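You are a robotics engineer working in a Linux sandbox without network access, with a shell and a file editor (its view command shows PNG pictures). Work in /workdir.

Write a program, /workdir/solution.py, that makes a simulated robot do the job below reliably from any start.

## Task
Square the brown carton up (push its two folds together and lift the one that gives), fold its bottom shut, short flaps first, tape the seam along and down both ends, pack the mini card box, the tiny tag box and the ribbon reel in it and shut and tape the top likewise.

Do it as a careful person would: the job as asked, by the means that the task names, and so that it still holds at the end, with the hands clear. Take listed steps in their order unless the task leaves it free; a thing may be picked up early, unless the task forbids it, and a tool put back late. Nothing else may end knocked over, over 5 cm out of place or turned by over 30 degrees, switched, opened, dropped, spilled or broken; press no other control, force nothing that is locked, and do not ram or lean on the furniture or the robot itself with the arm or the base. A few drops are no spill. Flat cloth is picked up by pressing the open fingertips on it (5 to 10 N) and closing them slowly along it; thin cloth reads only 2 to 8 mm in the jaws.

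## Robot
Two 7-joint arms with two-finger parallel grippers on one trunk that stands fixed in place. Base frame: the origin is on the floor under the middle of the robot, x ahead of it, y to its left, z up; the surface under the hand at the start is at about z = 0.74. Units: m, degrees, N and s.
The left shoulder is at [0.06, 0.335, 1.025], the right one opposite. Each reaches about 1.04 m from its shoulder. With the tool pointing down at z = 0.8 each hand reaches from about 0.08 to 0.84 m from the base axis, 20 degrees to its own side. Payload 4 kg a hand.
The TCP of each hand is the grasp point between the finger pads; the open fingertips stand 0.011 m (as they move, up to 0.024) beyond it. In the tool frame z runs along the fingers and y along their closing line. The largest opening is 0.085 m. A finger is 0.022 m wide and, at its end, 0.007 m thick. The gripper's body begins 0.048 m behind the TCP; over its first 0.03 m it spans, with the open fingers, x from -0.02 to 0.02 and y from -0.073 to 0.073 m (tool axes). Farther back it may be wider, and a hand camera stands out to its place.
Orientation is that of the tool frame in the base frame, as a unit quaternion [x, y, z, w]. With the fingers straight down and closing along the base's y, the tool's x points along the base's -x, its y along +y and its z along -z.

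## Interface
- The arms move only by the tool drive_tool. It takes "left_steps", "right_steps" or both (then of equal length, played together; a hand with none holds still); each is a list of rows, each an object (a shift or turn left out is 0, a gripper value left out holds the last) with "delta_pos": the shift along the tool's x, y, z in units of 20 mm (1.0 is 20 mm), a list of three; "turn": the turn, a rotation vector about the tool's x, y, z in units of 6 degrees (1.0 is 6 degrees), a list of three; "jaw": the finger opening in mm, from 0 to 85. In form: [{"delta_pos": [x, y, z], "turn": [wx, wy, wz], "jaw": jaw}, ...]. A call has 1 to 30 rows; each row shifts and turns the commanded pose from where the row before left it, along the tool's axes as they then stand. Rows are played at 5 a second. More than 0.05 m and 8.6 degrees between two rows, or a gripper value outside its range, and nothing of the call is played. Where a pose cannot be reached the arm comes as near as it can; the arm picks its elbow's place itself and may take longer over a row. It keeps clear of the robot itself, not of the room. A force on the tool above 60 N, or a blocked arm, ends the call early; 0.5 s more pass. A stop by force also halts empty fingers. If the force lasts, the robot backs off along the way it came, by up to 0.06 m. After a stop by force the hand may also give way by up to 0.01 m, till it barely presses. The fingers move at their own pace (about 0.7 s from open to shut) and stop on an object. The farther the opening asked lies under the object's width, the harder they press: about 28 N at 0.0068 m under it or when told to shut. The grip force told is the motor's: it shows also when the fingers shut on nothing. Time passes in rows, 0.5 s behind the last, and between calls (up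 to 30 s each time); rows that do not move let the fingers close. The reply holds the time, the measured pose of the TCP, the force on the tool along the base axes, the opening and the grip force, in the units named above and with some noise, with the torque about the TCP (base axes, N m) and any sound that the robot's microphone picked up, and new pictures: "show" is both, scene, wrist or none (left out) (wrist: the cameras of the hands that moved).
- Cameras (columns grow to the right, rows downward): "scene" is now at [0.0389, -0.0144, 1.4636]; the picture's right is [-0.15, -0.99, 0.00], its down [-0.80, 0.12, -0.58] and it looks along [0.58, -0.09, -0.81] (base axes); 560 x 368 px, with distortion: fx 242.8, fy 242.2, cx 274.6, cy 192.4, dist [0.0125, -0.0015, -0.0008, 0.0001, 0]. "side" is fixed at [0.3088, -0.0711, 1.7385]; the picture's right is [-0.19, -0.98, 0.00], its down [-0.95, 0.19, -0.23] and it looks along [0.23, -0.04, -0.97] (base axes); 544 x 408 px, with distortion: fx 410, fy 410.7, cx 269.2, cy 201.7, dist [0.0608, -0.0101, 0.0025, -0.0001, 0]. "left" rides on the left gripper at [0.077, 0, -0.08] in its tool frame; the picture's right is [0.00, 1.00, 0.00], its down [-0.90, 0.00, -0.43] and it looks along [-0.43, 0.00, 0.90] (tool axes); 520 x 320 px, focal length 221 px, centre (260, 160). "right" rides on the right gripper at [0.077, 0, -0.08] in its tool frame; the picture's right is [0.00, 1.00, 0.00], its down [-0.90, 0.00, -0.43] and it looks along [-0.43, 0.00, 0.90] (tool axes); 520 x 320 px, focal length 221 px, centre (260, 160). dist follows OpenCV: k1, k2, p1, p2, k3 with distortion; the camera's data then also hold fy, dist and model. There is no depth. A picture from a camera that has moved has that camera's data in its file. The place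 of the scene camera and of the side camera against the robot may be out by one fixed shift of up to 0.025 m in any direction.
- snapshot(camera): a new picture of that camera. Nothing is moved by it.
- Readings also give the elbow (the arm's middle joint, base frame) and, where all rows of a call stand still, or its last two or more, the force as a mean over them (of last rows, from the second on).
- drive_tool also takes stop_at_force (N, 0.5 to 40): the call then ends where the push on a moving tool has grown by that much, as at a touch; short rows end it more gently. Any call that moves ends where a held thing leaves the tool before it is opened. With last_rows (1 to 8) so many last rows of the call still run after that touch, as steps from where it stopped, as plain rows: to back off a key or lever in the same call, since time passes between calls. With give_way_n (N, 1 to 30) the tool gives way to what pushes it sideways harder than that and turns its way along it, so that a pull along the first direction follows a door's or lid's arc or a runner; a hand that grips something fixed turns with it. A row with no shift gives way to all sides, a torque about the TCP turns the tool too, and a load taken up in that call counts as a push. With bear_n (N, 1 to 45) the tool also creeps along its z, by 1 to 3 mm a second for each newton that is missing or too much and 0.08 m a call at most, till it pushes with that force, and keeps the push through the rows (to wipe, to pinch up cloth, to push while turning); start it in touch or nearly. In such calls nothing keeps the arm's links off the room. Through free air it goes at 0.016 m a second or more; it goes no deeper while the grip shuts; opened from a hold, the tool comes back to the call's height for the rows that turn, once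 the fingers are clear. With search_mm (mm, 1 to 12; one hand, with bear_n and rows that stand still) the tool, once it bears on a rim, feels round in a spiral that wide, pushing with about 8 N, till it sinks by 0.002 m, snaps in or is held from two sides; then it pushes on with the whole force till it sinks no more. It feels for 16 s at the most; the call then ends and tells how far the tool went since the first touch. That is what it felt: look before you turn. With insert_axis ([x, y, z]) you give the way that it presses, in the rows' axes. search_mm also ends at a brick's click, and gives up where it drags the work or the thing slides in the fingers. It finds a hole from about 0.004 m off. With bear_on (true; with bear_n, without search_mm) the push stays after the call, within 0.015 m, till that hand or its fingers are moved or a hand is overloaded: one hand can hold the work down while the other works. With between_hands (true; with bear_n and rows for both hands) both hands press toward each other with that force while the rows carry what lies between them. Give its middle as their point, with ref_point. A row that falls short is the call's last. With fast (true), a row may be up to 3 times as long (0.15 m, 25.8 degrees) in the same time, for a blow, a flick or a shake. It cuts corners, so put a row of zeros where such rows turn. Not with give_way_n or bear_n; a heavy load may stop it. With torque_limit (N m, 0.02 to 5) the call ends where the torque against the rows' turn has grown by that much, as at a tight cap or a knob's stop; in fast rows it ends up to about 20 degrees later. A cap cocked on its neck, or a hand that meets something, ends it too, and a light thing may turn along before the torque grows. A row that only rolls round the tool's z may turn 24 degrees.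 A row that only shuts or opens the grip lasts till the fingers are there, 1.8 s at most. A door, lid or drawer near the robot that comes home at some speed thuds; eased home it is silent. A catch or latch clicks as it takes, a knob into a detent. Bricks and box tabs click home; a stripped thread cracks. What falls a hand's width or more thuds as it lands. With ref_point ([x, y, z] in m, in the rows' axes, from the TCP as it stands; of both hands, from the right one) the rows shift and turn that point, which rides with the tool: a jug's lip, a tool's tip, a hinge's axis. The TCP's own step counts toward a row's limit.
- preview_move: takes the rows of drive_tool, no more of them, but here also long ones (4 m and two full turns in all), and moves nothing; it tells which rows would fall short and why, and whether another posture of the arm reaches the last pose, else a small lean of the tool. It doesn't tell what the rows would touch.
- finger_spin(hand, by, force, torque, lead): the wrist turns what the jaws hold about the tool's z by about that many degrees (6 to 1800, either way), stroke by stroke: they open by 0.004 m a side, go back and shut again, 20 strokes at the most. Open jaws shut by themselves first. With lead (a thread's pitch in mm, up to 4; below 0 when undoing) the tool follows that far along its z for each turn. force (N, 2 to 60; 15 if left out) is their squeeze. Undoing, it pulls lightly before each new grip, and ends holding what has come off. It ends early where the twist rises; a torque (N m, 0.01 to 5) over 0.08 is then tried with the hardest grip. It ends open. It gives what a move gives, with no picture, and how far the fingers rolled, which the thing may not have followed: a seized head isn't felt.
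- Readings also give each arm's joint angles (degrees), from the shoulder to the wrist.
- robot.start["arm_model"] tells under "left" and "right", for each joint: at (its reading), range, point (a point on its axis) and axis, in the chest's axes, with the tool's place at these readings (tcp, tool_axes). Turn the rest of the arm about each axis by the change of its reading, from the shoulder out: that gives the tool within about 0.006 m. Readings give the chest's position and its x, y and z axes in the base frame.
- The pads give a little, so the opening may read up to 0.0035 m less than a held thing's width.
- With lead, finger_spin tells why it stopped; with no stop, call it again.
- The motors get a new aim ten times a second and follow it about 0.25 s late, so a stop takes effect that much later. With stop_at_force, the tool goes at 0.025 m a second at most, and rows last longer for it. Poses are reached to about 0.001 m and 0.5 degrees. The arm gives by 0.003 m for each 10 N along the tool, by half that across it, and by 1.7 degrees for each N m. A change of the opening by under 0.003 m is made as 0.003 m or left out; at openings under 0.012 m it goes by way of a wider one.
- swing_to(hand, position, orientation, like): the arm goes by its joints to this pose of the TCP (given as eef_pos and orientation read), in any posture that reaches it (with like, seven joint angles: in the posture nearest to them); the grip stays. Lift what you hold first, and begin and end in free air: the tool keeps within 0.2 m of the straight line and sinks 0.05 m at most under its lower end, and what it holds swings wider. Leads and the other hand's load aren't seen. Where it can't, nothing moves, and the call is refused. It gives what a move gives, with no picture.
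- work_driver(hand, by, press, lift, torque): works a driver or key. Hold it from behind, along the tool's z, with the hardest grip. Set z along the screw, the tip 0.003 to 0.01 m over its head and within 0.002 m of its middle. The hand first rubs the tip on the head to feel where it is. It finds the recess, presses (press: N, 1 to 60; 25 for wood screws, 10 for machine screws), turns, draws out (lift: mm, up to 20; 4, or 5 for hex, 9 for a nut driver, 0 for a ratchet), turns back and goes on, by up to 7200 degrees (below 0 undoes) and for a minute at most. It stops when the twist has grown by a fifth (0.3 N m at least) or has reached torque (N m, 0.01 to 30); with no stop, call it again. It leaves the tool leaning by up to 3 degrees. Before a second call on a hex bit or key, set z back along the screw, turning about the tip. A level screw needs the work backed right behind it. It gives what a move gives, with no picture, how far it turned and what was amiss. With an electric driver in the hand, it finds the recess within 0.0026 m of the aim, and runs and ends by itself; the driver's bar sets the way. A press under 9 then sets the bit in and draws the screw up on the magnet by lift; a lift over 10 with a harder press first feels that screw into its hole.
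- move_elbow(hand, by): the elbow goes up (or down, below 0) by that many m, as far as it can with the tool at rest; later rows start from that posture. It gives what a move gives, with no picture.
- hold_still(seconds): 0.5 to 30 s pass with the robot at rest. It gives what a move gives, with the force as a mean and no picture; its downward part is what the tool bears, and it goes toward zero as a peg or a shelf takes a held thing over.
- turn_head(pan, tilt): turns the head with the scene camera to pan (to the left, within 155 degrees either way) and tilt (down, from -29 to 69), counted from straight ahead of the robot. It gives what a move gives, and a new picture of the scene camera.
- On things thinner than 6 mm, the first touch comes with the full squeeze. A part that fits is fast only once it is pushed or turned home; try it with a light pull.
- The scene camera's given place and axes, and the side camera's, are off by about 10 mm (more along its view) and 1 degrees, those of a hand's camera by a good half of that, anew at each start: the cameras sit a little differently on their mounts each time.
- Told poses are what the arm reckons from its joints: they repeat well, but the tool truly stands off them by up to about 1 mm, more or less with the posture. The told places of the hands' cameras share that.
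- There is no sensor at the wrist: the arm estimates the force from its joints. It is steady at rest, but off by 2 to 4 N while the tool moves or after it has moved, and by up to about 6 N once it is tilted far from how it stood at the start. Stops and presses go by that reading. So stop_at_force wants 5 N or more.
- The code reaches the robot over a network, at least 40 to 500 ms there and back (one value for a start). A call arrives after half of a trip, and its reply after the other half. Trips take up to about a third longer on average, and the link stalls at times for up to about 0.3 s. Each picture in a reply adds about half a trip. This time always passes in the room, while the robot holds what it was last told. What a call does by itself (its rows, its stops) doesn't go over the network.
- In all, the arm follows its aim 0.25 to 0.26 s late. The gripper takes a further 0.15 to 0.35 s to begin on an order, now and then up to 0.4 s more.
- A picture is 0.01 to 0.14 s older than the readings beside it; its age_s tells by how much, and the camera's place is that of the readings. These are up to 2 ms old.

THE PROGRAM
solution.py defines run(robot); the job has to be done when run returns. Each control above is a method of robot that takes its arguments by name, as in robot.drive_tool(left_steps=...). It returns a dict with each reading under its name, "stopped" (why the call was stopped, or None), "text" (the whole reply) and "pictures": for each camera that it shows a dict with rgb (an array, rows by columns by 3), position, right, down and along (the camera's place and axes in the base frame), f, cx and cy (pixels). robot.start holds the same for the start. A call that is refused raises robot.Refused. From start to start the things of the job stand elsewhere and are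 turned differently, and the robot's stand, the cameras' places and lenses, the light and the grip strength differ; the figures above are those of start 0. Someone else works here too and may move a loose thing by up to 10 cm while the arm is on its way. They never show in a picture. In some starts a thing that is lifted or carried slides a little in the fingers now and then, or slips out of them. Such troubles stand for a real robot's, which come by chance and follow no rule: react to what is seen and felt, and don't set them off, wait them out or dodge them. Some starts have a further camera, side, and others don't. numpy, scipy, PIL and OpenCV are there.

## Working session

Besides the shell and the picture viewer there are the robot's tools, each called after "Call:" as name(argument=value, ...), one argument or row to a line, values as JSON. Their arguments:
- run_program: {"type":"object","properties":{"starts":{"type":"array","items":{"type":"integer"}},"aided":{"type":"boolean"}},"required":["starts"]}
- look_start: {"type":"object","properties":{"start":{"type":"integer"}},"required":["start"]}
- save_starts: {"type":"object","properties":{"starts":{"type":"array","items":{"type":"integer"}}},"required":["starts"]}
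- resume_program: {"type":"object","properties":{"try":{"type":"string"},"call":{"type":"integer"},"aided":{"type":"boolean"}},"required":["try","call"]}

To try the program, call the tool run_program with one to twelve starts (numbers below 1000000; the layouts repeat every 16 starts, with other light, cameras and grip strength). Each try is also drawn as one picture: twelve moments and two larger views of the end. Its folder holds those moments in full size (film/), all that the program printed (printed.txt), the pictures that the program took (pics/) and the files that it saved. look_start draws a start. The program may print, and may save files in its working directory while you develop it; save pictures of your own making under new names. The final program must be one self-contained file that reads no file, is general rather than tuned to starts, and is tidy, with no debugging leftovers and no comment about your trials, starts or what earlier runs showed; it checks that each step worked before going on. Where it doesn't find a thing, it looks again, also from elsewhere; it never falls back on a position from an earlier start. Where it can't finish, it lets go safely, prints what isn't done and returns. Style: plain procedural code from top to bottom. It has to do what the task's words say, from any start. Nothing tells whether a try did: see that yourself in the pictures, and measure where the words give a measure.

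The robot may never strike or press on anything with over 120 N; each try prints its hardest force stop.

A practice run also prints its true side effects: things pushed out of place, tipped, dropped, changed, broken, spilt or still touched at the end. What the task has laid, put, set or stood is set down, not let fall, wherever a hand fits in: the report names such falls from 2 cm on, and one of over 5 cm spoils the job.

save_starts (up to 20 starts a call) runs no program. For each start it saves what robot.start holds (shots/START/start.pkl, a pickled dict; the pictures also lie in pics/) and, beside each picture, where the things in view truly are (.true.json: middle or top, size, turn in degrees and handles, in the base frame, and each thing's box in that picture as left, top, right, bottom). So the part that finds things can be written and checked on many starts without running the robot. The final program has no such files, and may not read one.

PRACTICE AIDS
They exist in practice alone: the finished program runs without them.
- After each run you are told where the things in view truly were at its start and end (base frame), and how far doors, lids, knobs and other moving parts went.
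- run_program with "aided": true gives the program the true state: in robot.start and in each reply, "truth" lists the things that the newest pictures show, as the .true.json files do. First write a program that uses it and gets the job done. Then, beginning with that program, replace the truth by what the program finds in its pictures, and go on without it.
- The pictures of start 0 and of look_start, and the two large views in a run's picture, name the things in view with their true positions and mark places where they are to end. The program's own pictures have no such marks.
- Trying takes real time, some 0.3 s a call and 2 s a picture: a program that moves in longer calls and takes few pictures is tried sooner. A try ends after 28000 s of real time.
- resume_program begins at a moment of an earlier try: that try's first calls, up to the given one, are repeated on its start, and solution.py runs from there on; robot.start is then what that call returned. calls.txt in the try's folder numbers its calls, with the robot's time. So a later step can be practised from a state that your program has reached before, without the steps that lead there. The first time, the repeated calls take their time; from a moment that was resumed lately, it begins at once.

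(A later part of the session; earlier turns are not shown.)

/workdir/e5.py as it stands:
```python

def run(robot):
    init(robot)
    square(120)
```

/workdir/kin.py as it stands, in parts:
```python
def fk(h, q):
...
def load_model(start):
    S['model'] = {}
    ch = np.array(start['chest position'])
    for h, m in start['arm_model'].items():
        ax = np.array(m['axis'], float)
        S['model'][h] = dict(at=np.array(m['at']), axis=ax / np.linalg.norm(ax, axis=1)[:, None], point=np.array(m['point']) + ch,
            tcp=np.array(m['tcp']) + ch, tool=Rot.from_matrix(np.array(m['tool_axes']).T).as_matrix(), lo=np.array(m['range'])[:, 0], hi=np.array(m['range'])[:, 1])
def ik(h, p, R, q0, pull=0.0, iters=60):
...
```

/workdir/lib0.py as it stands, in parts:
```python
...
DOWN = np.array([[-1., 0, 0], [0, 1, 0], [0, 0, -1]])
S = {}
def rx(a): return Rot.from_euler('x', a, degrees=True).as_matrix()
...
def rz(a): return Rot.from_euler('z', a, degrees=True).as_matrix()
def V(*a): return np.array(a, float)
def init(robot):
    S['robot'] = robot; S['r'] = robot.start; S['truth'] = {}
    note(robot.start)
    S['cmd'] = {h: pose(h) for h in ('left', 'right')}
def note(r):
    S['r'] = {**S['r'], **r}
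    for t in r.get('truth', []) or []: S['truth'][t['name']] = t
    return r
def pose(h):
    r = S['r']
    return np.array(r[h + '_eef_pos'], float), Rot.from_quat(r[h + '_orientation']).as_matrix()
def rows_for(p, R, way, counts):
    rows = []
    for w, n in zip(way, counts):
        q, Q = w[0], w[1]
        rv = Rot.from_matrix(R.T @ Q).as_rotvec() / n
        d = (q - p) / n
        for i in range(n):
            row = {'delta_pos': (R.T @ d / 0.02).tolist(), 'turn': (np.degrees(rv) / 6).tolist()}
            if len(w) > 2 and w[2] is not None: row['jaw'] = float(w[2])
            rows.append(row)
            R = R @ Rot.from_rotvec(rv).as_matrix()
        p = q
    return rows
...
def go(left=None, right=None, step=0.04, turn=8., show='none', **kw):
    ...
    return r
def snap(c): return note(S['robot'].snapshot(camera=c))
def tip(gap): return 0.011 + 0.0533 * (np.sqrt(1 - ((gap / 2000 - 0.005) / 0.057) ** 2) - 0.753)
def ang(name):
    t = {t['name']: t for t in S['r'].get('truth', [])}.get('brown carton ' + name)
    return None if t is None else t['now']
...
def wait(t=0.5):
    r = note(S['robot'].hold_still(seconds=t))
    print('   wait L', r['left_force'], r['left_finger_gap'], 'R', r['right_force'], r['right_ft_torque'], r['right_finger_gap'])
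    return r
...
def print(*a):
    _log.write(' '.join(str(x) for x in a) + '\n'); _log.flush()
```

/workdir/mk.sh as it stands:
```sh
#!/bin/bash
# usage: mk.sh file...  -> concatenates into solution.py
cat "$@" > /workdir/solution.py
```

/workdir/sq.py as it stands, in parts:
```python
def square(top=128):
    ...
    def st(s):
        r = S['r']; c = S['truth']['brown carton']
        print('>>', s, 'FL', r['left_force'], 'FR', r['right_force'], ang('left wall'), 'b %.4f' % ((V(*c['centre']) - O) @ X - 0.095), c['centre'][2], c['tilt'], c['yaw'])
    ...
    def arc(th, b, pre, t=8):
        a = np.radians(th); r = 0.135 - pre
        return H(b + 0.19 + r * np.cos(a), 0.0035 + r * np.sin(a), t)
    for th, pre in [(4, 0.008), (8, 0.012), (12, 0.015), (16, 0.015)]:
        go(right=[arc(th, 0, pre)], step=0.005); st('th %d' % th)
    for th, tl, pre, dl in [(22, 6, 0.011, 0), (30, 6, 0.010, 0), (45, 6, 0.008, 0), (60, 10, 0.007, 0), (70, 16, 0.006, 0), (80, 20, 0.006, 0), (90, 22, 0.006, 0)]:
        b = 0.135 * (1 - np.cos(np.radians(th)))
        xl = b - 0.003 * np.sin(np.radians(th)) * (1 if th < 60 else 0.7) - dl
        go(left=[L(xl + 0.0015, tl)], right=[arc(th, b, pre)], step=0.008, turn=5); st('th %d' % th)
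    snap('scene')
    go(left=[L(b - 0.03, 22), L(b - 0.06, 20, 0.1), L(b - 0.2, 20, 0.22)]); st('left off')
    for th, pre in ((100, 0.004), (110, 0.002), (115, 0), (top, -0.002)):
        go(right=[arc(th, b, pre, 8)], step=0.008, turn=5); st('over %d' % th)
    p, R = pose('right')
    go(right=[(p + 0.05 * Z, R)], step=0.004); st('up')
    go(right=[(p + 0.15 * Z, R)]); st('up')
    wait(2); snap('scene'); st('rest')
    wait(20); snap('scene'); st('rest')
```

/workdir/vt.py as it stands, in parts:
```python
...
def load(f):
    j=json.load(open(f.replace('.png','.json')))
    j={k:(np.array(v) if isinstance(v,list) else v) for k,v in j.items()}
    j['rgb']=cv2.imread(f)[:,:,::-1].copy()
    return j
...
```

```bash
cd /workdir; grep -E ">>|STOP|right" $(ls -d runs/*/ | tail -1)log.txt | sed -E 's/ t[0-9.]+ right \[[^]]*\]//; s/F \[.*gap.*//' | paste - - | cut -c1-170
```

```text
 err [ 0.3  0.9 -0.3] 0.3 	 err [-0.   0.5 -0.2] 0.3 
 err [ 0.7 -2.3  0.3] 0.3 	>> sq FL [-1.2, 0.7, 3.3] FR [0.9, -3.9, -0.8] 2.0 b -0.0011 0.742 0 -83.0
 err [ 0.5 -4.3 -0. ] 0.6 	>> th 4 FL [-1.7, 2.8, 4.2] FR [2.0, -7.4, 0.4] 2.0 b -0.0031 0.743 1 -83.0
 err [ 1.3 -6.7  0.3] 0.8 	>> th 8 FL [-1.6, 5.4, 4.7] FR [3.3, -10.6, -1.0] 2.0 b -0.0051 0.745 2 -83.0
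 err [ 1.9 -9.2  0.8] 1.1 	>> th 12 FL [-1.8, 6.9, 5.0] FR [4.7, -11.9, 0.3] 2.9 b -0.0071 0.747 3 -83.0
 err [ 1.6 -8.1  0.8] 1.0 	>> th 16 FL [-1.7, 7.1, 5.0] FR [2.9, -13.1, 1.2] 14.4 b -0.0061 0.742 0 -83.0
 err [ 0.8 -5.2  1.1] 0.7 	>> th 22 FL [-1.0, 7.8, 3.7] FR [2.2, -6.7, 1.1] 20.5 b 0.0040 0.742 0 -83.0
 err [ 1.6 -3.9  1.5] 0.5 	>> th 30 FL [-1.3, 7.8, 4.1] FR [1.1, -5.7, 2.4] 28.1 b 0.0122 0.742 0 -83.0
 err [ 1.1 -3.2  2.4] 0.4 	>> th 45 FL [-0.1, 6.1, 1.4] FR [0.7, -4.7, 1.5] 42.9 b 0.0342 0.742 0 -83.0
 err [ 1.9 -3.1  3.6] 0.3 	>> th 60 FL [-1.2, 6.3, 1.7] FR [1.1, -4.6, 4.8] 58.3 b 0.0635 0.742 0 -83.0
 err [ 1.4 -1.9  4.1] 0.2 	>> th 70 FL [-1.7, 6.5, 2.3] FR [1.4, -2.6, 6.4] 69.4 b 0.0856 0.744 1 -83.0
 err [ 1.  -1.7  4.9] 0.2 	>> th 80 FL [-2.6, 6.3, 1.4] FR [1.5, -2.8, 7.1] 79.7 b 0.1078 0.745 2 -83.0
 err [ 1.2 -0.6  6. ] 0.3 	>> th 90 FL [0.0, 3.4, 2.8] FR [1.0, -2.2, 10.0] 90.9 b 0.1330 0.745 2 -83.0
>> left off FL [0.2, -1.6, 1.0] FR [0.3, -1.8, 10.0] 88.8 b 0.1330 0.742 0 -83.0	 err [1.2 0.4 5.6] 0.2 
>> over 100 FL [0.0, -1.5, 1.1] FR [0.3, 0.6, 9.6] 98.7 b 0.1330 0.742 0 -83.0	 err [1.3 0.9 4.3] 0.2 
>> over 110 FL [0.1, -1.5, 1.1] FR [1.1, 2.3, 7.2] 109.0 b 0.1330 0.742 0 -83.0	 err [0.9 0.3 3.1] 0.2 
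>> over 115 FL [0.0, -1.5, 1.1] FR [1.4, 1.3, 3.6] 114.0 b 0.1330 0.742 0 -83.0	 err [0.8 0.2 1.3] 0.1 
>> over 120 FL [0.1, -1.5, 1.0] FR [1.5, 0.1, 3.0] 119.4 b 0.1330 0.742 0 -83.0	 err [-0.1  0.8  0.4] 0.1 
>> up FL [0.1, -1.5, 1.1] FR [0.6, 1.6, 0.1] 62.4 b 0.0574 0.742 0 -83.0	 err [0.2 0.6 1.8] 0.2 
>> up FL [0.4, -1.9, 1.1] FR [0.1, 0.9, 0.3] 62.4 b 0.0574 0.742 0 -83.0	>> rest FL [0.4, -1.9, 1.2] FR [-0.2, 0.8, 0.0] 62.4 b 0.0574 0.742 0 -83.0
>> rest FL [0.5, -1.8, 1.3] FR [-0.1, 0.9, 0.2] 62.4 b 0.0574 0.742 0 -83.0	
```

```bash
cd /workdir; python3 - <<'EOF'
s=open('sq.py').read()
i=s.index("    for th, pre in ((100")
s=s[:i]+"""    for top, hold in ((132, 0), (132, 30)):
        for th, pre in ((100, 0.004), (110, 0.002), (120, -0.001), (top, -0.002)):
            go(right=[arc(th, b, pre, 8)], step=0.008, turn=5); st('over %d' % th)
        if hold: wait(hold)
        go(right=[arc(th, b, pre) for th, pre in ((120, -0.001), (110, 0.002), (100, 0.003), (90, 0.003), (82, 0.002))], step=0.008); st('back')
        go(right=[arc(82, b, -0.02)], step=0.004); st('off')
        wait(2); st('rest')
        th = ang('left wall'); b = (V(*S['truth']['brown carton']['centre']) - O) @ X - 0.095
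        if not hold: go(right=[arc(th, b, -0.02), arc(th, b, 0.005), arc(90, b, 0.005)], step=0.004); st('again')
    go(right=[(pose('right')[0] + 0.1 * Z, pose('right')[1])]); snap('scene'); st('end')
"""
open('sq.py','w').write(s)
EOF
./mk.sh lib0.py sq.py e5.py
```

```text
(no output)
```

Call:
run_program(
  starts=[0],
  aided=true,
)

```text
start 0: the program ran to its end; ended at 91 s after 35 calls; force stops 0; side effects: none; picture: runs/015_start0/film.png
truly, at the start (base frame, m): brown carton middle [0.481, -0.077, 0.742], turned -83.0 degrees; mini card box middle [0.633, 0.079, 0.756], turned 9.0 degrees; brown carton inside top [0.442, -0.082, 0.811], turned -83.0 degrees; tiny tag box middle [0.503, 0.1, 0.754], turned 144.0 degrees; ribbon reel middle [0.764, 0.078, 0.753], turned -167.0 degrees; brown carton back top flap middle [0.576, -0.202, 0.75], turned to 0.0 degrees (shut 90.0, open 0.0); brown carton back wall middle [0.497, -0.211, 0.75], turned to 178.0 degrees (shut 90.0, open 0.0); brown carton back bottom flap middle [0.417, -0.221, 0.75], turned to 0.0 degrees (shut 90.0, open 0.0); red tape gun middle [0.538, -0.52, 0.769], turned 5.0 degrees; brown carton front top flap middle [0.56, -0.068, 0.742], turned to 0.0 degrees (shut 90.0, open 0.0); brown carton left top flap middle [0.553, -0.041, 0.748], turned to 0.0 degrees (shut 90.0, open 0.0); brown carton left wall middle [0.478, -0.05, 0.748], turned to 2.0 degrees (shut 90.0, open 0.0); brown carton front bottom flap middle [0.401, -0.087, 0.742], turned to 0.0 degrees (shut 90.0, open 0.0); carton leaflet middle [0.878, -0.221, 0.873], turned -81.0 degrees; brown carton left bottom flap middle [0.402, -0.059, 0.748], turned to 0.0 degrees (shut 90.0, open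 0.0)
truly, at the end (base frame, m): brown carton middle [0.497, -0.201, 0.742], turned -83.0 degrees; mini card box middle [0.633, 0.079, 0.756], turned 9.0 degrees; brown carton inside top [0.458, -0.206, 0.811], turned -83.0 degrees; tiny tag box middle [0.503, 0.1, 0.754], turned 144.0 degrees; ribbon reel middle [0.764, 0.078, 0.753], turned -167.0 degrees; brown carton back wall middle [0.499, -0.219, 0.879], turned to 97.5 degrees (shut 90.0, open 0.0); brown carton back bottom flap middle [0.42, -0.229, 0.879], turned to 0.0 degrees (shut 90.0, open 0.0); brown carton back top flap middle [0.578, -0.209, 0.879], turned to 0.0 degrees (shut 90.0, open 0.0); brown carton right wall middle [0.51, -0.306, 0.81], turned to 82.5 degrees (shut 90.0, open 0.0); brown carton right bottom flap middle [0.434, -0.316, 0.81], turned to 0.0 degrees (shut 90.0, open 0.0); brown carton right top flap middle [0.585, -0.297, 0.81], turned to 0.0 degrees (shut 90.0, open 0.0); brown carton left wall middle [0.486, -0.114, 0.811], turned to 82.5 degrees (shut 90.0, open 0.0); brown carton left top flap middle [0.562, -0.105, 0.811], turned to -0.0 degrees (shut 90.0, open 0.0); brown carton left bottom flap middle [0.41, -0.123, 0.811], turned to -0.0 degrees (shut 90.0, open 0.0); red tape gun middle [0.538, -0.52, 0.769], turned 5.0 degrees; brown carton front bottom flap middle [0.417, -0.211, 0.742], turned to 0.0 degrees (shut 90.0, open 0.0)
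truly, parts that move: brown carton back top flap turns from 90 (shut) to 0 (open) degrees: 0 at the start, 0 to 0 on the way, 0 at the end; brown carton back wall turns from 90 (shut) to 0 (open) degrees: 178 at the start, 47.3 to 178 on the way, 97.5 at the end; brown carton back bottom flap turns from 90 (shut) to 0 (open) degrees: 0 at the start, 0 to 0 on the way, 0 at the end; brown carton front top flap turns from 90 (shut) to 0 (open) degrees: 0 at the start, 0 to 0.1 on the way, 0.1 at the end; brown carton left top flap turns from 90 (shut) to 0 (open) degrees: 0 at the start, 0 to 0 on the way, -0 at the end; brown carton left wall turns from 90 (shut) to 0 (open) degrees: 2 at the start, 2 to 132.7 on the way, 82.5 at the end; brown carton front bottom flap turns from 90 (shut) to 0 (open) degrees: 0 at the start, 0 to 0 on the way, 0 at the end; brown carton left bottom flap turns from 90 (shut) to 0 (open) degrees: 0 at the start, 0 to 0 on the way, -0 at the end
```

```bash
cd /workdir; grep -E ">>|STOP" $(ls -d runs/*/ | tail -1)log.txt | tail -19 | sed 's/FL.*FR//' | cut -c1-170
```

```text
>> th 80  [2.1, -2.7, 6.7] 79.7 b 0.1069 0.745 2 -83.0
>> th 90  [0.6, -2.0, 9.9] 90.9 b 0.1321 0.745 2 -83.0
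>> left off  [0.8, -1.2, 10.3] 88.7 b 0.1321 0.742 0 -83.0
>> over 100  [-0.3, 0.6, 9.3] 98.7 b 0.1321 0.742 0 -83.0
>> over 110  [0.7, 1.5, 7.7] 108.9 b 0.1321 0.742 0 -83.0
>> over 120  [1.5, 1.0, 3.3] 118.9 b 0.1321 0.742 0 -83.0
>> over 132  [0.0, 2.1, 1.5] 131.7 b 0.1321 0.742 0 -83.0
>> back  [0.6, 0.7, 0.3] 79.9 b 0.1270 0.742 0 -83.0
>> off  [0.3, -0.7, -0.8] 74.1 b 0.1260 0.742 0 -83.0
>> rest  [0.5, -0.8, -0.7] 74.1 b 0.1260 0.742 0 -83.0
>> again  [0.6, 0.7, 8.2] 90.0 b 0.1260 0.742 0 -83.0
>> over 100  [-1.1, 2.0, 6.1] 100.2 b 0.1260 0.742 0 -83.0
>> over 110  [1.5, 2.4, 6.6] 110.2 b 0.1260 0.742 0 -83.0
>> over 120  [0.2, 1.5, 1.2] 120.0 b 0.1260 0.742 0 -83.0
>> over 132  [0.5, -0.1, 1.9] 132.7 b 0.1260 0.742 0 -83.0
>> back  [0.7, 1.6, 1.4] 82.7 b 0.1250 0.742 0 -83.0
>> off  [0.1, 1.2, 0.3] 82.5 b 0.1250 0.742 0 -83.0
>> rest  [-0.2, 1.4, 0.2] 82.5 b 0.1250 0.742 0 -83.0
>> end  [0.5, 1.9, -0.4] 82.5 b 0.1250 0.742 0 -83.0
```

```bash
cd /workdir
cat > off.py <<'EOF'
import pickle, builtins
exec(open('lib0.py').read().split("_log = ")[0]); exec(open('kin.py').read())
st0 = pickle.load(open('shots/0/start.pkl','rb')); load_model(st0)
Z = V(0,0,1)
def dense(way, step=0.04, turn=12):
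    out=[way[0][:2]]
    for w in way[1:]:
        p,R=out[-1]; rv=Rot.from_matrix(R.T@w[1]).as_rotvec()
        n=max(1,int(np.ceil(max(np.linalg.norm(w[0]-p)/step, np.degrees(np.linalg.norm(rv))/turn))))
        out+=[(p+(w[0]-p)*i/n, R@Rot.from_rotvec(rv*i/n).as_matrix()) for i in range(1,n+1)]
    return out
def track(h,q,way):
    m=S['model'][h]; E=0; M=999; qs=[]
    for k,(p,R) in enumerate(dense(way)):
        q,e,mg=ik(h,p,R,q,pull=0.3,iters=40 if k==0 else 16); E=max(E,e); M=min(M,mg); qs.append(q)
        if E>0.01: break
    return E,M,np.array(qs)
def search(h,way,n=20,seed=0):
    rng=np.random.default_rng(seed); m=S['model'][h]; res=[]
    for i in range(n):
        q=m['at']+rng.normal(0,1,7)*V(30,20,50,20,70,60,120); q=np.clip(q,m['lo']+5,m['hi']-5)
        E,M,qs=track(h,q,way)
        if E<0.002: res.append((M,qs))
    return sorted(res,key=lambda r:-r[0])
def show(h,res,k=4):
    seen=[]
    for M,qs in res:
        if any(np.abs(qs[0]-s).max()<25 for s in seen): continue
        seen.append(qs[0]); el=np.array([fk(h,q)[2][3] for q in qs])
        print(' ',h,'M %.0f'%M,qs[0].round().astype(int),qs[-1].round().astype(int),'elb',el[0].round(2),'minz %.2f'%el[:,2].min())
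        if len(seen)>=k: break
EOF
cat > k2.py <<'EOF'
exec(open('off.py').read())
def side_hand(h,c,yaw,psi,tilt):
    X=rz(yaw)[:,0]; s=1 if h=='left' else -1
    z=s*X; R=np.column_stack([Z,np.cross(z,Z),z])
    R=Rot.from_rotvec(np.cross(Z,z)*np.radians(tilt)).as_matrix()@Rot.from_rotvec(X*np.radians(psi)).as_matrix()@R
    return c-z*0.0985-R[:,2]*0.024,R
for c in [V(.48,-.18,.82),V(.36,-.2,.82),V(.58,-.27,.82)]:
  print(c)
  for h in ('left','right'):
    way=[side_hand(h,c,-90,90,25),side_hand(h,c+.1*Z,-90,90,0),side_hand(h,c+.1*Z,-90,0,0),side_hand(h,c+.1*Z,-90,-90,0),side_hand(h,c,-90,-90,25)]
    show(h,search(h,way,16),3)
EOF
time python3 k2.py
```

```text
[ 0.48 -0.18  0.82]
  left M 37 [-18  72 -53 107 114 -17  62] [  -2   59  -25  108   92  -43 -107] elb [0.44 0.46 1.16] minz 1.11
  left M 36 [ 17  55   4 108  82 -65  72] [  -2   59  -24  108   92  -43 -107] elb [0.39 0.23 1.26] minz 1.19
  left M 11 [-26  88 -73 107  52  12 134] [-19  73 -54 107 -63  16  60] elb [0.43 0.52 1.04] minz 0.85
  right M 26 [-39  59 -13  97 136 -72  62] [ -34   58   -5   97  130  -76 -114] elb [ 0.34 -0.56  1.24] minz 1.19
  right M 7 [-68 106 -96  96  45  71 162] [-54  66 -38  96 -25  61  45] elb [ 0.2  -0.71  0.91] minz 0.85
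[ 0.36 -0.2   0.82]
  left M 17 [-11  69 -48 127  49 -27 125] [ -6  64 -40 128  57 -34 -65] elb [0.44 0.41 1.18] minz 1.12
  left M 16 [  8  57 -21 128  64 -50 101] [ -5  64 -39 128  58 -35 -67] elb [0.41 0.29 1.26] minz 1.13
  left M 9 [-23  96 -78 127 139  24  49] [ -24  102  -84  127  129   30 -118] elb [0.44 0.5  0.99] minz 0.84
  right M 27 [-49  55  -9 114 140 -68  76] [-43  54  -1 114 136 -72 -99] elb [ 0.28 -0.59  1.27] minz 1.22
  right M 7 [-85 106 -92 113  45  70 161] [-66  62 -36 113 -21  56  54] elb [ 0.08 -0.74  0.91] minz 0.85
[ 0.58 -0.27  0.82]
  left M 45 [  4  68 -31  81 112 -37  45] [  14   64  -13   81   97  -50 -130] elb [0.45 0.31 1.19] minz 1.14
  left M 42 [ 26  63   9  82  84 -64  50] [  14   64  -12   81   96  -50 -130] elb [0.4  0.17 1.22] minz 1.17
  left M 11 [-11  94 -81  80  44  25 145] [  0  71 -39  81 -59  31  40] elb [0.47 0.42 1.  ] minz 0.85
  right M 12 [-37  69  -8  64 136 -91  49] [ -35   69   -5   64  134  -92 -129] elb [ 0.37 -0.57  1.17] minz 1.11
  right M 0 [ -58  104 -102   63   43   89  175] [-52  78 -46  63 -12  80  30] elb [ 0.27 -0.68  0.93] minz 0.89
real	0m8.468s
user	0m8.197s
sys	0m0.166s
```

```bash
cd /workdir; cat > box.py <<'EOF'

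Z = V(0, 0, 1); TABLE = 0.74
def rot(axis, deg): return Rot.from_rotvec(axis / np.linalg.norm(axis) * np.radians(deg)).as_matrix()
def swing(h, p, R, like=None):
    kw = {} if like is None else {'like': [float(x) for x in like]}
    r = note(S['robot'].swing_to(hand=h, position=[float(x) for x in p], orientation=Rot.from_matrix(R).as_quat().tolist(), **kw))
    S['cmd'][h] = (p, R) if not r['stopped'] else pose(h)
    print(' swing', h, r['stopped'], np.round((pose(h)[0] - p) * 1000, 1), np.round(r[h + '_joint angles']).astype(int).tolist())
def box_true():
    T = S['truth']; c = T['brown carton']; X = rz(c['yaw'])[:, 0]; Y = np.cross(Z, X)
    d = V(*T['brown carton inside']['top']) - c['centre']
    roll = np.degrees(np.arctan2(d @ Z, d @ Y) - np.arctan2(0.069, -0.04))
    C = rz(c['yaw']) @ rx(roll)
    th = S.get('th', 90)
    for n in ('left wall', 'right wall'):
        if ang(n) is not None: th = ang(n)
    if ang('back wall') is not None: th = 180 - ang('back wall')
    S['th'] = th
    return V(*c['centre']) + C @ V(0.0675 * np.cos(np.radians(th)), 0, 0.00175 + 0.0675 * np.sin(np.radians(th))), c['yaw'], (roll + 180) % 360 - 180, th
def st(s):
    r = S['r']; c, yaw, roll, th = box_true()
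    fl = ' '.join('%s=%.0f' % (''.join(w[0] for w in t['name'].split()[2:4]), t['now']) for t in sorted(r.get('truth', []), key=lambda t: t['name']) if 'flap' in t['name'] and abs(t['now']) > 1.5)
    print('>>', s, 'FL', np.round(r['left_force']).astype(int).tolist(), 'FR', np.round(r['right_force']).astype(int).tolist(), c.round(3), 'y%.0f r%.0f t%.0f th%.1f' % (yaw, roll, S['truth']['brown carton']['tilt'], th), fl)
def side_hand(h, c, yaw, psi, tilt, out):
    X = rz(yaw)[:, 0]; z = X if h == 'left' else -X
    R = rot(X, psi) @ np.column_stack([Z, np.cross(z, Z), z])
    edge = (0.011 * abs(np.cos(np.radians(psi))) + 0.007 * abs(np.sin(np.radians(psi)))) * Z
    T = rot(np.cross(Z, z), tilt)
    return c - z * (0.0985 + out) + edge - T @ (edge + 0.024 * z), T @ R, 0
def both(*way, **kw):
    return go(left=[side_hand('left', *w) for w in way], right=[side_hand('right', *w) for w in way], **kw)
LIKE = {'left': [10, 57, -5, 105, 85, -55, 0], 'right': [-38, 58, -10, 97, 132, -72, 0]}
def stand_up():
    c, yaw, roll, th = box_true()
    for h in ('left', 'right'):
        p, R, _ = side_hand(h, c + 0.17 * Z, yaw, 90, 25, 0.05)
        swing(h, p, R, LIKE[h][:6] + [65])
    both((c + 0.17 * Z, yaw, 90, 25, 0.05), (c, yaw, 90, 25, 0.03)); st('near')
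    both((c, yaw, 90, 25, -0.005), step=0.004, show='scene'); st('squeezed')
    hi = c + 0.08 * Z
    both((hi, yaw, 90, 25, -0.005), (hi, yaw, 90, 0, -0.005), step=0.015, turn=5); st('up')
    both((hi, yaw, 0, 0, -0.005), (hi, yaw, 0, 20, -0.005), step=0.015, turn=6, show='scene'); st('turned')
    lo = V(c[0], c[1], TABLE + 0.1135)
    both((lo + 0.004 * Z, yaw, 0, 20, -0.005), step=0.01); st('low')
    both((lo - 0.001 * Z, yaw, 0, 20, -0.005), (lo - 0.001 * Z, yaw, 0, 20, 0.02), step=0.003); st('let go')
    both((lo, yaw, 0, 20, 0.04), (lo + 0.2 * Z, yaw, 0, 45, 0.05), show='scene'); st('clear')
EOF
python3 - <<'EOF'
s=open('/workdir/sq.py').read()
i=s.index("    for top, hold in")
s=s[:i]+"""    for th, pre in ((100, 0.004), (110, 0.002), (120, -0.001), (133, -0.002)):
        go(right=[arc(th, b, pre, 8)], step=0.008, turn=5); st('over %d' % th)
    for i in range(4): wait(30)
    go(right=[arc(th, b, pre) for th, pre in ((120, -0.001), (110, 0.002), (100, 0.003), (88, 0.002))], step=0.008); st('back')
    go(right=[arc(88, b, -0.02)], step=0.004); st('off')
    go(right=[(pose('right')[0] + 0.1 * Z, pose('right')[1])]); snap('scene'); st('end')
"""
open('/workdir/sq.py','w').write(s)
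EOF
cat > e5.py <<'EOF'

def run(robot):
    init(robot)
    square()
    stand_up()
EOF
./mk.sh lib0.py sq.py box.py e5.py
```

```text
(no output)
```

Call:
run_program(
  starts=[0],
  aided=true,
)

```text
start 0: the program ran to its end; ended at 202 s after 38 calls; force stops 0; side effects: none; picture: runs/016_start0/film.png
truly, at the start (base frame, m): brown carton middle [0.481, -0.077, 0.742], turned -83.0 degrees; mini card box middle [0.633, 0.079, 0.756], turned 9.0 degrees; brown carton inside top [0.442, -0.082, 0.811], turned -83.0 degrees; tiny tag box middle [0.503, 0.1, 0.754], turned 144.0 degrees; ribbon reel middle [0.764, 0.078, 0.753], turned -167.0 degrees; brown carton back top flap middle [0.576, -0.202, 0.75], turned to 0.0 degrees (shut 90.0, open 0.0); brown carton back wall middle [0.497, -0.211, 0.75], turned to 178.0 degrees (shut 90.0, open 0.0); brown carton back bottom flap middle [0.417, -0.221, 0.75], turned to 0.0 degrees (shut 90.0, open 0.0); red tape gun middle [0.538, -0.52, 0.769], turned 5.0 degrees; brown carton front top flap middle [0.56, -0.068, 0.742], turned to 0.0 degrees (shut 90.0, open 0.0); brown carton left top flap middle [0.553, -0.041, 0.748], turned to 0.0 degrees (shut 90.0, open 0.0); brown carton left wall middle [0.478, -0.05, 0.748], turned to 2.0 degrees (shut 90.0, open 0.0); brown carton front bottom flap middle [0.401, -0.087, 0.742], turned to 0.0 degrees (shut 90.0, open 0.0); carton leaflet middle [0.878, -0.221, 0.873], turned -81.0 degrees; brown carton left bottom flap middle [0.402, -0.059, 0.748], turned to 0.0 degrees (shut 90.0, open 0.0)
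truly, at the end (base frame, m): brown carton middle [0.428, -0.216, 0.854], turned -83.0 degrees; mini card box middle [0.633, 0.079, 0.756], turned 9.0 degrees; brown carton inside top [0.497, -0.207, 0.894], turned -83.0 degrees; tiny tag box middle [0.503, 0.1, 0.754], turned 144.0 degrees; ribbon reel middle [0.764, 0.078, 0.753], turned -167.0 degrees; brown carton right bottom flap middle [0.509, -0.305, 0.93], turned to 0.0 degrees (shut 90.0, open 0.0); brown carton left bottom flap middle [0.485, -0.113, 0.93], turned to -0.0 degrees (shut 90.0, open 0.0); brown carton back bottom flap middle [0.566, -0.202, 0.934], turned to 0.0 degrees (shut 90.0, open 0.0); brown carton right wall middle [0.509, -0.305, 0.854], turned to 88.4 degrees (shut 90.0, open 0.0); brown carton front bottom flap middle [0.428, -0.216, 0.934], turned to 0.0 degrees (shut 90.0, open 0.0); brown carton left wall middle [0.485, -0.113, 0.854], turned to 88.4 degrees (shut 90.0, open 0.0); brown carton back wall middle [0.566, -0.202, 0.854], turned to 91.6 degrees (shut 90.0, open 0.0); brown carton right top flap middle [0.509, -0.305, 0.778], turned to 0.0 degrees (shut 90.0, open 0.0); brown carton left top flap middle [0.485, -0.113, 0.778], turned to -0.0 degrees (shut 90.0, open 0.0); red tape gun middle [0.538, -0.52, 0.769], turned 5.0 degrees; brown carton back top flap middle [0.566, -0.202, 0.774], turned to 0.1 degrees (shut 90.0, open 0.0)
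truly, parts that move: brown carton back top flap turns from 90 (shut) to 0 (open) degrees: 0 at the start, 0 to 0.1 on the way, 0.1 at the end; brown carton back wall turns from 90 (shut) to 0 (open) degrees: 178 at the start, 47.1 to 178 on the way, 91.6 at the end; brown carton back bottom flap turns from 90 (shut) to 0 (open) degrees: 0 at the start, 0 to 0 on the way, 0 at the end; brown carton front top flap turns from 90 (shut) to 0 (open) degrees: 0 at the start, 0 to 0.4 on the way, 0.4 at the end; brown carton left top flap turns from 90 (shut) to 0 (open) degrees: 0 at the start, 0 to 0 on the way, -0 at the end; brown carton left wall turns from 90 (shut) to 0 (open) degrees: 2 at the start, 2 to 132.9 on the way, 88.4 at the end; brown carton front bottom flap turns from 90 (shut) to 0 (open) degrees: 0 at the start, 0 to 0 on the way, 0 at the end; brown carton left bottom flap turns from 90 (shut) to 0 (open) degrees: 0 at the start, 0 to 0 on the way, -0 at the end
```

```bash
cd /workdir; cat > lg.sh <<'EOF'
#!/bin/bash
# last lines of interest of the newest run
grep -E "${2:->>|STOP|swing|Error}" $(ls -d /workdir/runs/*/ | tail -1)log.txt | tail -${1:-20} | cut -c1-190
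EOF
chmod +x lg.sh; ./lg.sh 14
```

```text
>> over 120 FL [-0.1, -2.1, 0.6] FR [1.9, 0.1, 3.6] 119.1 b 0.1321 0.742 0 -83.0
>> over 133 FL [-0.1, -2.1, 0.7] FR [1.0, 0.1, 1.2] 132.8 b 0.1321 0.742 0 -83.0
>> back FL [0.0, -2.0, 0.7] FR [-0.9, -0.2, -1.0] 89.6 b 0.1321 0.742 0 -83.0
>> off FL [0.0, -2.0, 0.7] FR [0.1, 1.2, -0.2] 89.5 b 0.1321 0.742 0 -83.0
>> end FL [0.1, -2.3, 0.9] FR [1.2, 1.8, -1.3] 89.5 b 0.1321 0.742 0 -83.0
 swing left None [0.5 0.2 0.2] [-6, 34, -26, 114, 94, -45, 52]
 swing right None [-0.1 -0.2  0.1] [-47, 54, -27, 71, 149, -97, 37]
>> near FL [3, -1, 4] FR [2, 2, -1] [ 0.498 -0.209  0.811] y-83 r0 t0 th89.5 
>> squeezed FL [2, 6, 3] FR [2, -1, 0] [ 0.499 -0.209  0.811] y-83 r-0 t0 th88.7 
>> up FL [2, 8, 3] FR [4, -3, 0] [ 0.499 -0.209  0.89 ] y-83 r-0 t0 th88.7 
>> turned FL [2, 7, 2] FR [2, -4, 0] [ 0.498 -0.209  0.89 ] y-83 r-90 t90 th88.6 
>> low FL [1, 8, 4] FR [3, -4, 0] [ 0.498 -0.209  0.856] y-83 r-90 t90 th88.6 
>> let go FL [2, -2, 3] FR [3, 4, 0] [ 0.497 -0.209  0.854] y-83 r-90 t90 th88.4 
>> clear FL [0, -1, 4] FR [2, 2, -1] [ 0.497 -0.209  0.854] y-83 r-90 t90 th88.4 
```

```bash
cd /workdir
cat > flap.py <<'EOF'

def flap_tip(c, d, half, alpha, s, lean, wide=0.011, off=0.0):
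    # c: middle of the rim; d: outward normal of the wall; the fingertip's edge lies on the flap's outer face
    a = np.radians(alpha)
    q = c + d * (half - s * np.sin(a) + (0.0035 + off) * np.cos(a)) + Z * (s * np.cos(a) + (0.0035 + off) * np.sin(a))
    R = rot(np.cross(Z, d), lean) @ np.column_stack([d, np.cross(-Z, d), -Z])
    edge = wide * np.clip((90 - alpha - lean) / 10, -1, 1)
    return q + R[:, 0] * edge - R[:, 2] * 0.024, R, 0
def rim():
    c, yaw, roll, th = box_true()
    return c + 0.0455 * Z, rz(yaw)[:, 0], rz(yaw)[:, 1], yaw
def short_flaps(top=140, hold=0):
    c, X, Y, yaw = rim()
    def two(*way, **kw):
        return go(left=[flap_tip(c + dz * Z, -X, 0.095, a, 0.05, lean, off=off) for a, lean, off, dz in way],
                  right=[flap_tip(c + dz * Z, X, 0.095, a, 0.05, lean, off=off) for a, lean, off, dz in way], **kw)
    for h, d, like in (('left', -X, [3, 30, -25, 85, 30, 60, -120]), ('right', X, [-27, 42, -62, 78, 37, 80, 40])):
        swing(h, *flap_tip(c + 0.1 * Z, d, 0.095, 0, 0.05, 25, off=0.03)[:2], like)
    two((0, 25, 0.02, 0)); st('beside')
    two(*[(a, 25, 0, 0) for a in (0, 15, 30, 45)], step=0.008, show='scene'); st('45')
    two(*[(a, 20, 0, 0) for a in (60, 75, 90)], step=0.008, show='scene'); st('90')
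    for a in range(100, top + 1, 10):
        r = two((a, 12, 0, 0), step=0.005, show='scene' if a % 20 == 0 else 'none'); st(str(a))
        if max(abs(r['left_force'][2]), abs(r['right_force'][2])) > 10: break
    if hold: wait(hold)
    two(*[(b, 12, 0, 0) for b in range(a - 10, 89, -10)], (90, 12, 0, 0.06), step=0.008); st('back')
    two((90, 20, 0, 0.16), show='scene'); st('off')
EOF
cat > e6.py <<'EOF'

def run(robot):
    init(robot); snap('scene')
    short_flaps(150)
EOF
./mk.sh lib0.py box.py flap.py e6.py
```

```text
(no output)
```

Call:
resume_program(
  try="016_start0",
  call=38,
  aided=true,
)

```text
start 0: the program ran to its end; ended at 242 s after 14 calls; force stops 0; side effects: none; picture: runs/017_start0/film.png
truly, at the start (base frame, m): brown carton middle [0.481, -0.077, 0.742], turned -83.0 degrees; mini card box middle [0.633, 0.079, 0.756], turned 9.0 degrees; brown carton inside top [0.442, -0.082, 0.811], turned -83.0 degrees; tiny tag box middle [0.503, 0.1, 0.754], turned 144.0 degrees; ribbon reel middle [0.764, 0.078, 0.753], turned -167.0 degrees; brown carton back top flap middle [0.576, -0.202, 0.75], turned to 0.0 degrees (shut 90.0, open 0.0); brown carton back wall middle [0.497, -0.211, 0.75], turned to 178.0 degrees (shut 90.0, open 0.0); brown carton back bottom flap middle [0.417, -0.221, 0.75], turned to 0.0 degrees (shut 90.0, open 0.0); red tape gun middle [0.538, -0.52, 0.769], turned 5.0 degrees; brown carton front top flap middle [0.56, -0.068, 0.742], turned to 0.0 degrees (shut 90.0, open 0.0); brown carton left top flap middle [0.553, -0.041, 0.748], turned to 0.0 degrees (shut 90.0, open 0.0); brown carton left wall middle [0.478, -0.05, 0.748], turned to 2.0 degrees (shut 90.0, open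 0.0); brown carton front bottom flap middle [0.401, -0.087, 0.742], turned to 0.0 degrees (shut 90.0, open 0.0); carton leaflet middle [0.878, -0.221, 0.873], turned -81.0 degrees; brown carton left bottom flap middle [0.402, -0.059, 0.748], turned to 0.0 degrees (shut 90.0, open 0.0)
truly, at the end (base frame, m): brown carton middle [0.429, -0.214, 0.854], turned -83.0 degrees; mini card box middle [0.633, 0.079, 0.756], turned 9.0 degrees; brown carton inside top [0.497, -0.206, 0.894], turned -83.0 degrees; tiny tag box middle [0.503, 0.1, 0.754], turned 144.0 degrees; ribbon reel middle [0.764, 0.078, 0.753], turned -167.0 degrees; brown carton back bottom flap middle [0.567, -0.203, 0.934], turned to 0.0 degrees (shut 90.0, open 0.0); brown carton front bottom flap middle [0.429, -0.214, 0.934], turned to 0.0 degrees (shut 90.0, open 0.0); brown carton right bottom flap middle [0.506, -0.272, 0.905], turned to 74.3 degrees (shut 90.0, open 0.0); brown carton left bottom flap middle [0.489, -0.146, 0.905], turned to 74.0 degrees (shut 90.0, open 0.0); brown carton right wall middle [0.509, -0.305, 0.854], turned to 87.9 degrees (shut 90.0, open 0.0); brown carton left wall middle [0.487, -0.113, 0.854], turned to 87.9 degrees (shut 90.0, open 0.0); brown carton back wall middle [0.567, -0.203, 0.854], turned to 92.1 degrees (shut 90.0, open 0.0); brown carton left top flap middle [0.487, -0.113, 0.778], turned to -0.0 degrees (shut 90.0, open 0.0); brown carton back top flap middle [0.566, -0.203, 0.774], turned to 0.7 degrees (shut 90.0, open 0.0); brown carton front top flap middle [0.429, -0.214, 0.774], turned to 0.5 degrees (shut 90.0, open 0.0); red tape gun middle [0.538, -0.52, 0.769], turned 5.0 degrees
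truly, parts that move: brown carton back top flap turns from 90 (shut) to 0 (open) degrees: 0 at the start, 0 to 0.9 on the way, 0.7 at the end; brown carton back wall turns from 90 (shut) to 0 (open) degrees: 178 at the start, 47.1 to 178 on the way, 92.1 at the end; brown carton back bottom flap turns from 90 (shut) to 0 (open) degrees: 0 at the start, 0 to 0 on the way, 0 at the end; brown carton front top flap turns from 90 (shut) to 0 (open) degrees: 0 at the start, 0 to 0.6 on the way, 0.5 at the end; brown carton left top flap turns from 90 (shut) to 0 (open) degrees: 0 at the start, 0 to 0 on the way, -0 at the end; brown carton left wall turns from 90 (shut) to 0 (open) degrees: 2 at the start, 2 to 132.9 on the way, 87.9 at the end; brown carton front bottom flap turns from 90 (shut) to 0 (open) degrees: 0 at the start, 0 to 0 on the way, 0 at the end; brown carton left bottom flap turns from 90 (shut) to 0 (open) degrees: 0 at the start, 0 to 143 on the way, 74 at the end
```

```bash
cd /workdir; ./lg.sh 16
```

```text
 swing left None [ 0.1 -0.3 -0.4] [7, 30, -44, 76, 6, 61, -142]
 swing right None [ 0.3  0.4 -0.3] [-6, 27, 20, 74, -30, 94, -56]
>> beside FL [0, -2, 2] FR [0, 1, 0] [ 0.497 -0.209  0.854] y-83 r-90 t90 th87.8 
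>> 45 FL [0, 4, 5] FR [2, -2, 0] [ 0.497 -0.209  0.854] y-83 r-90 t90 th88.0 lb=40 rb=39
>> 90 FL [2, 2, 7] FR [2, -2, 2] [ 0.498 -0.209  0.854] y-83 r-90 t90 th88.1 lb=83 rb=83
>> 100 FL [1, -1, 5] FR [0, 2, 3] [ 0.497 -0.209  0.854] y-83 r-90 t90 th88.0 lb=91 rb=93
>> 110 FL [1, -1, 5] FR [0, 2, 3] [ 0.497 -0.209  0.854] y-83 r-90 t90 th88.0 lb=101 rb=103
>> 120 FL [2, -5, 6] FR [0, 4, 2] [ 0.497 -0.209  0.854] y-83 r-90 t90 th88.0 lb=112 rb=113
>> 130 FL [1, -5, 5] FR [-1, 3, 2] [ 0.497 -0.209  0.854] y-83 r-90 t90 th88.0 lb=123 rb=123
>> 140 FL [1, -6, 6] FR [0, 4, 1] [ 0.497 -0.209  0.854] y-83 r-90 t90 th88.0 lb=133 rb=134
>> 150 FL [1, -5, 4] FR [0, 4, 0] [ 0.498 -0.209  0.854] y-83 r-90 t90 th87.9 lb=143 rb=144
>> back FL [0, -1, 0] FR [2, 3, 0] [ 0.498 -0.208  0.854] y-83 r-90 t90 th87.9 lb=74 rb=74
>> off FL [0, -2, 1] FR [0, 2, -1] [ 0.498 -0.208  0.854] y-83 r-90 t90 th87.9 lb=74 rb=74
```

```bash
cd /workdir
python3 - <<'EOF'
s=open('/workdir/lib0.py').read()
i=s.index("def rows_for"); j=s.index("def snap")
s=s[:i]+'''def rot(axis, deg): return Rot.from_rotvec(axis / np.linalg.norm(axis) * np.radians(deg)).as_matrix()
def between(a, b, f):
    return (a[0] + (b[0] - a[0]) * f, a[1] @ Rot.from_rotvec(Rot.from_matrix(a[1].T @ b[1]).as_rotvec() * f).as_matrix(), *b[2:])
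def count(a, b, step, turn):
    return max(1, int(np.ceil(max(np.linalg.norm(b[0] - a[0]) / step, np.degrees(Rot.from_matrix(a[1].T @ b[1]).magnitude()) / turn) - 1e-6)))
def row(a, b):
    r = {'delta_pos': (a[1].T @ (b[0] - a[0]) / 0.02).tolist(), 'turn': (Rot.from_matrix(a[1].T @ b[1]).as_rotvec(degrees=True) / 6).tolist()}
    if len(b) > 2 and b[2] is not None: r['jaw'] = float(b[2])
    return r
def go(left=None, right=None, step=0.04, turn=8., show='none', **kw):
    ways = {h: list(w) for h, w in (('left', left), ('right', right)) if w is not None}
    goal = {h: w[-1] for h, w in ways.items()}
    while all(ways.values()):
        ways = {h: [S['cmd'][h]] + w for h, w in ways.items()}
        ns = np.max([[count(a, b, step, turn) for a, b in zip(w, w[1:])] for w in ways.values()], axis=0)
        ways = {h: [between(a, b, (i + 1) / n) for a, b, n in zip(w, w[1:], ns) for i in range(n)] for h, w in ways.items()}
        done = min(30, int(sum(ns)))
        r = note(S['robot'].drive_tool(**{h + '_steps': [row(a, b) for a, b in zip([S['cmd'][h]] + w, w[:done])] for h, w in ways.items()}, show=show if done == sum(ns) else 'none', **kw))
        for h, w in ways.items(): S['cmd'][h] = pose(h) if r['stopped'] else w[done - 1][:2]
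        if r['stopped']:
            print('STOPPED', r['stopped'])
            if 'left the tool' not in r['stopped']: break
            done = int(r['stopped'].split('row ')[1].split()[0].strip(':,')) - 1
        ways = {h: w[done:] for h, w in ways.items()}
    for h, w in goal.items():
        p, R = pose(h); e = (p - w[0]) * 1000
        print(' t%.1f' % r['time'], 'SHORT' * bool(np.linalg.norm(e) > 12), h, p, 'err', np.round(e, 1), '%.1f' % np.degrees(Rot.from_matrix(R.T @ w[1]).magnitude()), 'F', r[h + '_force'], 'gap', r[h + '_finger_gap'], 'q', np.round(r[h + '_joint angles']).astype(int).tolist())
    return r
'''+s[j:]
open('/workdir/lib0.py','w').write(s)
s=open('/workdir/box.py').read()
s=s.replace("def rot(axis, deg): return Rot.from_rotvec(axis / np.linalg.norm(axis) * np.radians(deg)).as_matrix()\n","")
open('/workdir/box.py','w').write(s)
EOF
sed -i 's/STOP|swing/STOP|SHORT|swing/' lg.sh
cat > flap.py <<'EOF'

def flap_tip(c, d, half, alpha, s, lean, off=0.0):
    # c: middle of the rim; d: outward normal of the wall; the fingertip's edge lies on the flap's outer face
    a = np.radians(alpha)
    q = c + d * (half - s * np.sin(a) + (0.0035 + off) * np.cos(a)) + Z * (s * np.cos(a) + (0.0035 + off) * np.sin(a))
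    R = rot(np.cross(Z, d), lean) @ np.column_stack([d, np.cross(-Z, d), -Z])
    edge = 0.010 * np.clip((90 - alpha - lean) / 10, -1, 1)
    return q + R[:, 0] * edge - R[:, 2] * 0.023, R, 0
def rim():
    c, yaw, roll, th = box_true()
    T = (yaw - 90) % 180 + 90
    return c + 0.0455 * Z, rz(T)[:, 0], rz(T)[:, 1], T
def yaw_box(B, T):
    c, yaw, roll, th = box_true()
    def H(b, y, z, jaw): return (V(b[0], b[1], z) - 0.0693 * rz(y)[:, 1], rz(y + 180) @ DOWN, jaw)
    top = TABLE + 0.227
    swing('right', *H(c, yaw, top + 0.08, 0)[:2], [-27, 42, -62, 78, 37, 80, 40])
    go(right=[H(c, yaw, top + 0.04, 40), H(c, yaw, top - 0.005, 40)], step=0.02)
    go(right=[H(c, yaw, top - 0.005, 0)]); st('pinched')
    go(right=[H(c + (B - c) * f, yaw + (T - 180 - yaw) * f, top - 0.004, 0) for f in np.linspace(0, 1, 7)[1:]], step=0.01, turn=5, show='scene'); st('yawed')
    go(right=[H(B, T - 180, top - 0.004, 40)])
    go(right=[H(B, T - 180, top + 0.1, 40)], show='scene'); st('free')
def short_flaps(top=140, hold=0):
    c, X, Y, T = rim(); c = c - 0.004 * Z
    def two(*way, **kw):
        return go(left=[flap_tip(c + dz * Z, X, 0.095, a, 0.05, lean, off=off) for a, lean, off, dz in way],
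                  right=[flap_tip(c + dz * Z, -X, 0.095, a, 0.05, lean, off=off) for a, lean, off, dz in way], **kw)
    for h, d, like in (('right', -X, [-27, 42, -62, 78, 37, 80, -30]), ('left', X, [3, 30, -25, 85, 30, 60, 140])):
        swing(h, *flap_tip(c + 0.1 * Z, d, 0.095, 0, 0.05, 12, off=0.03)[:2], like)
    two((0, 12, 0.02, 0)); st('beside')
    two(*[(a, 12, 0, 0) for a in range(0, 106, 15)], *[(a, 8, 0, 0) for a in np.linspace(120, top, 4)], step=0.008, show='scene'); st('in')
    if hold: wait(hold)
    two(*[(b, 10, 0, 0) for b in np.linspace(top, 80, 6)], (80, 10, 0, 0.06), step=0.01); st('back')
    two((60, 12, 0, 0.16), show='scene'); st('off')
def long_flaps():
    c, X, Y, T = rim()
    def two(*way, **kw):
        return go(left=[flap_tip(c + dz * Z, -Y, 0.0675, a, 0.045, lean, off=off) for a, lean, off, dz in way],
                  right=[flap_tip(c + dz * Z, Y, 0.0675, a, 0.045, lean, off=off) for a, lean, off, dz in way], **kw)
    for h, d, like in (('left', -Y, [3, 30, -25, 85, 30, 60, -120]), ('right', Y, [-27, 42, -62, 78, 37, 80, 40])):
        swing(h, *flap_tip(c + 0.1 * Z, d, 0.0675, 0, 0.045, 25, off=0.05)[:2], like)
    two((0, 25, 0.02, 0)); st('beside')
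    for a in (10, 20, 30, 50, 70, 90, 100):
        r = two((a, 25, 0, 0), step=0.005, show='scene'); st('long %d' % a)
        if max(np.linalg.norm(r['left_force']), np.linalg.norm(r['right_force'])) > 16: break
EOF
cat > e6.py <<'EOF'

def run(robot):
    init(robot); snap('scene')
    yaw_box(V(0.52, -0.22, 0), 185)
    short_flaps(140)
    long_flaps()
EOF
./mk.sh lib0.py box.py flap.py e6.py
```

```text
(no output)
```

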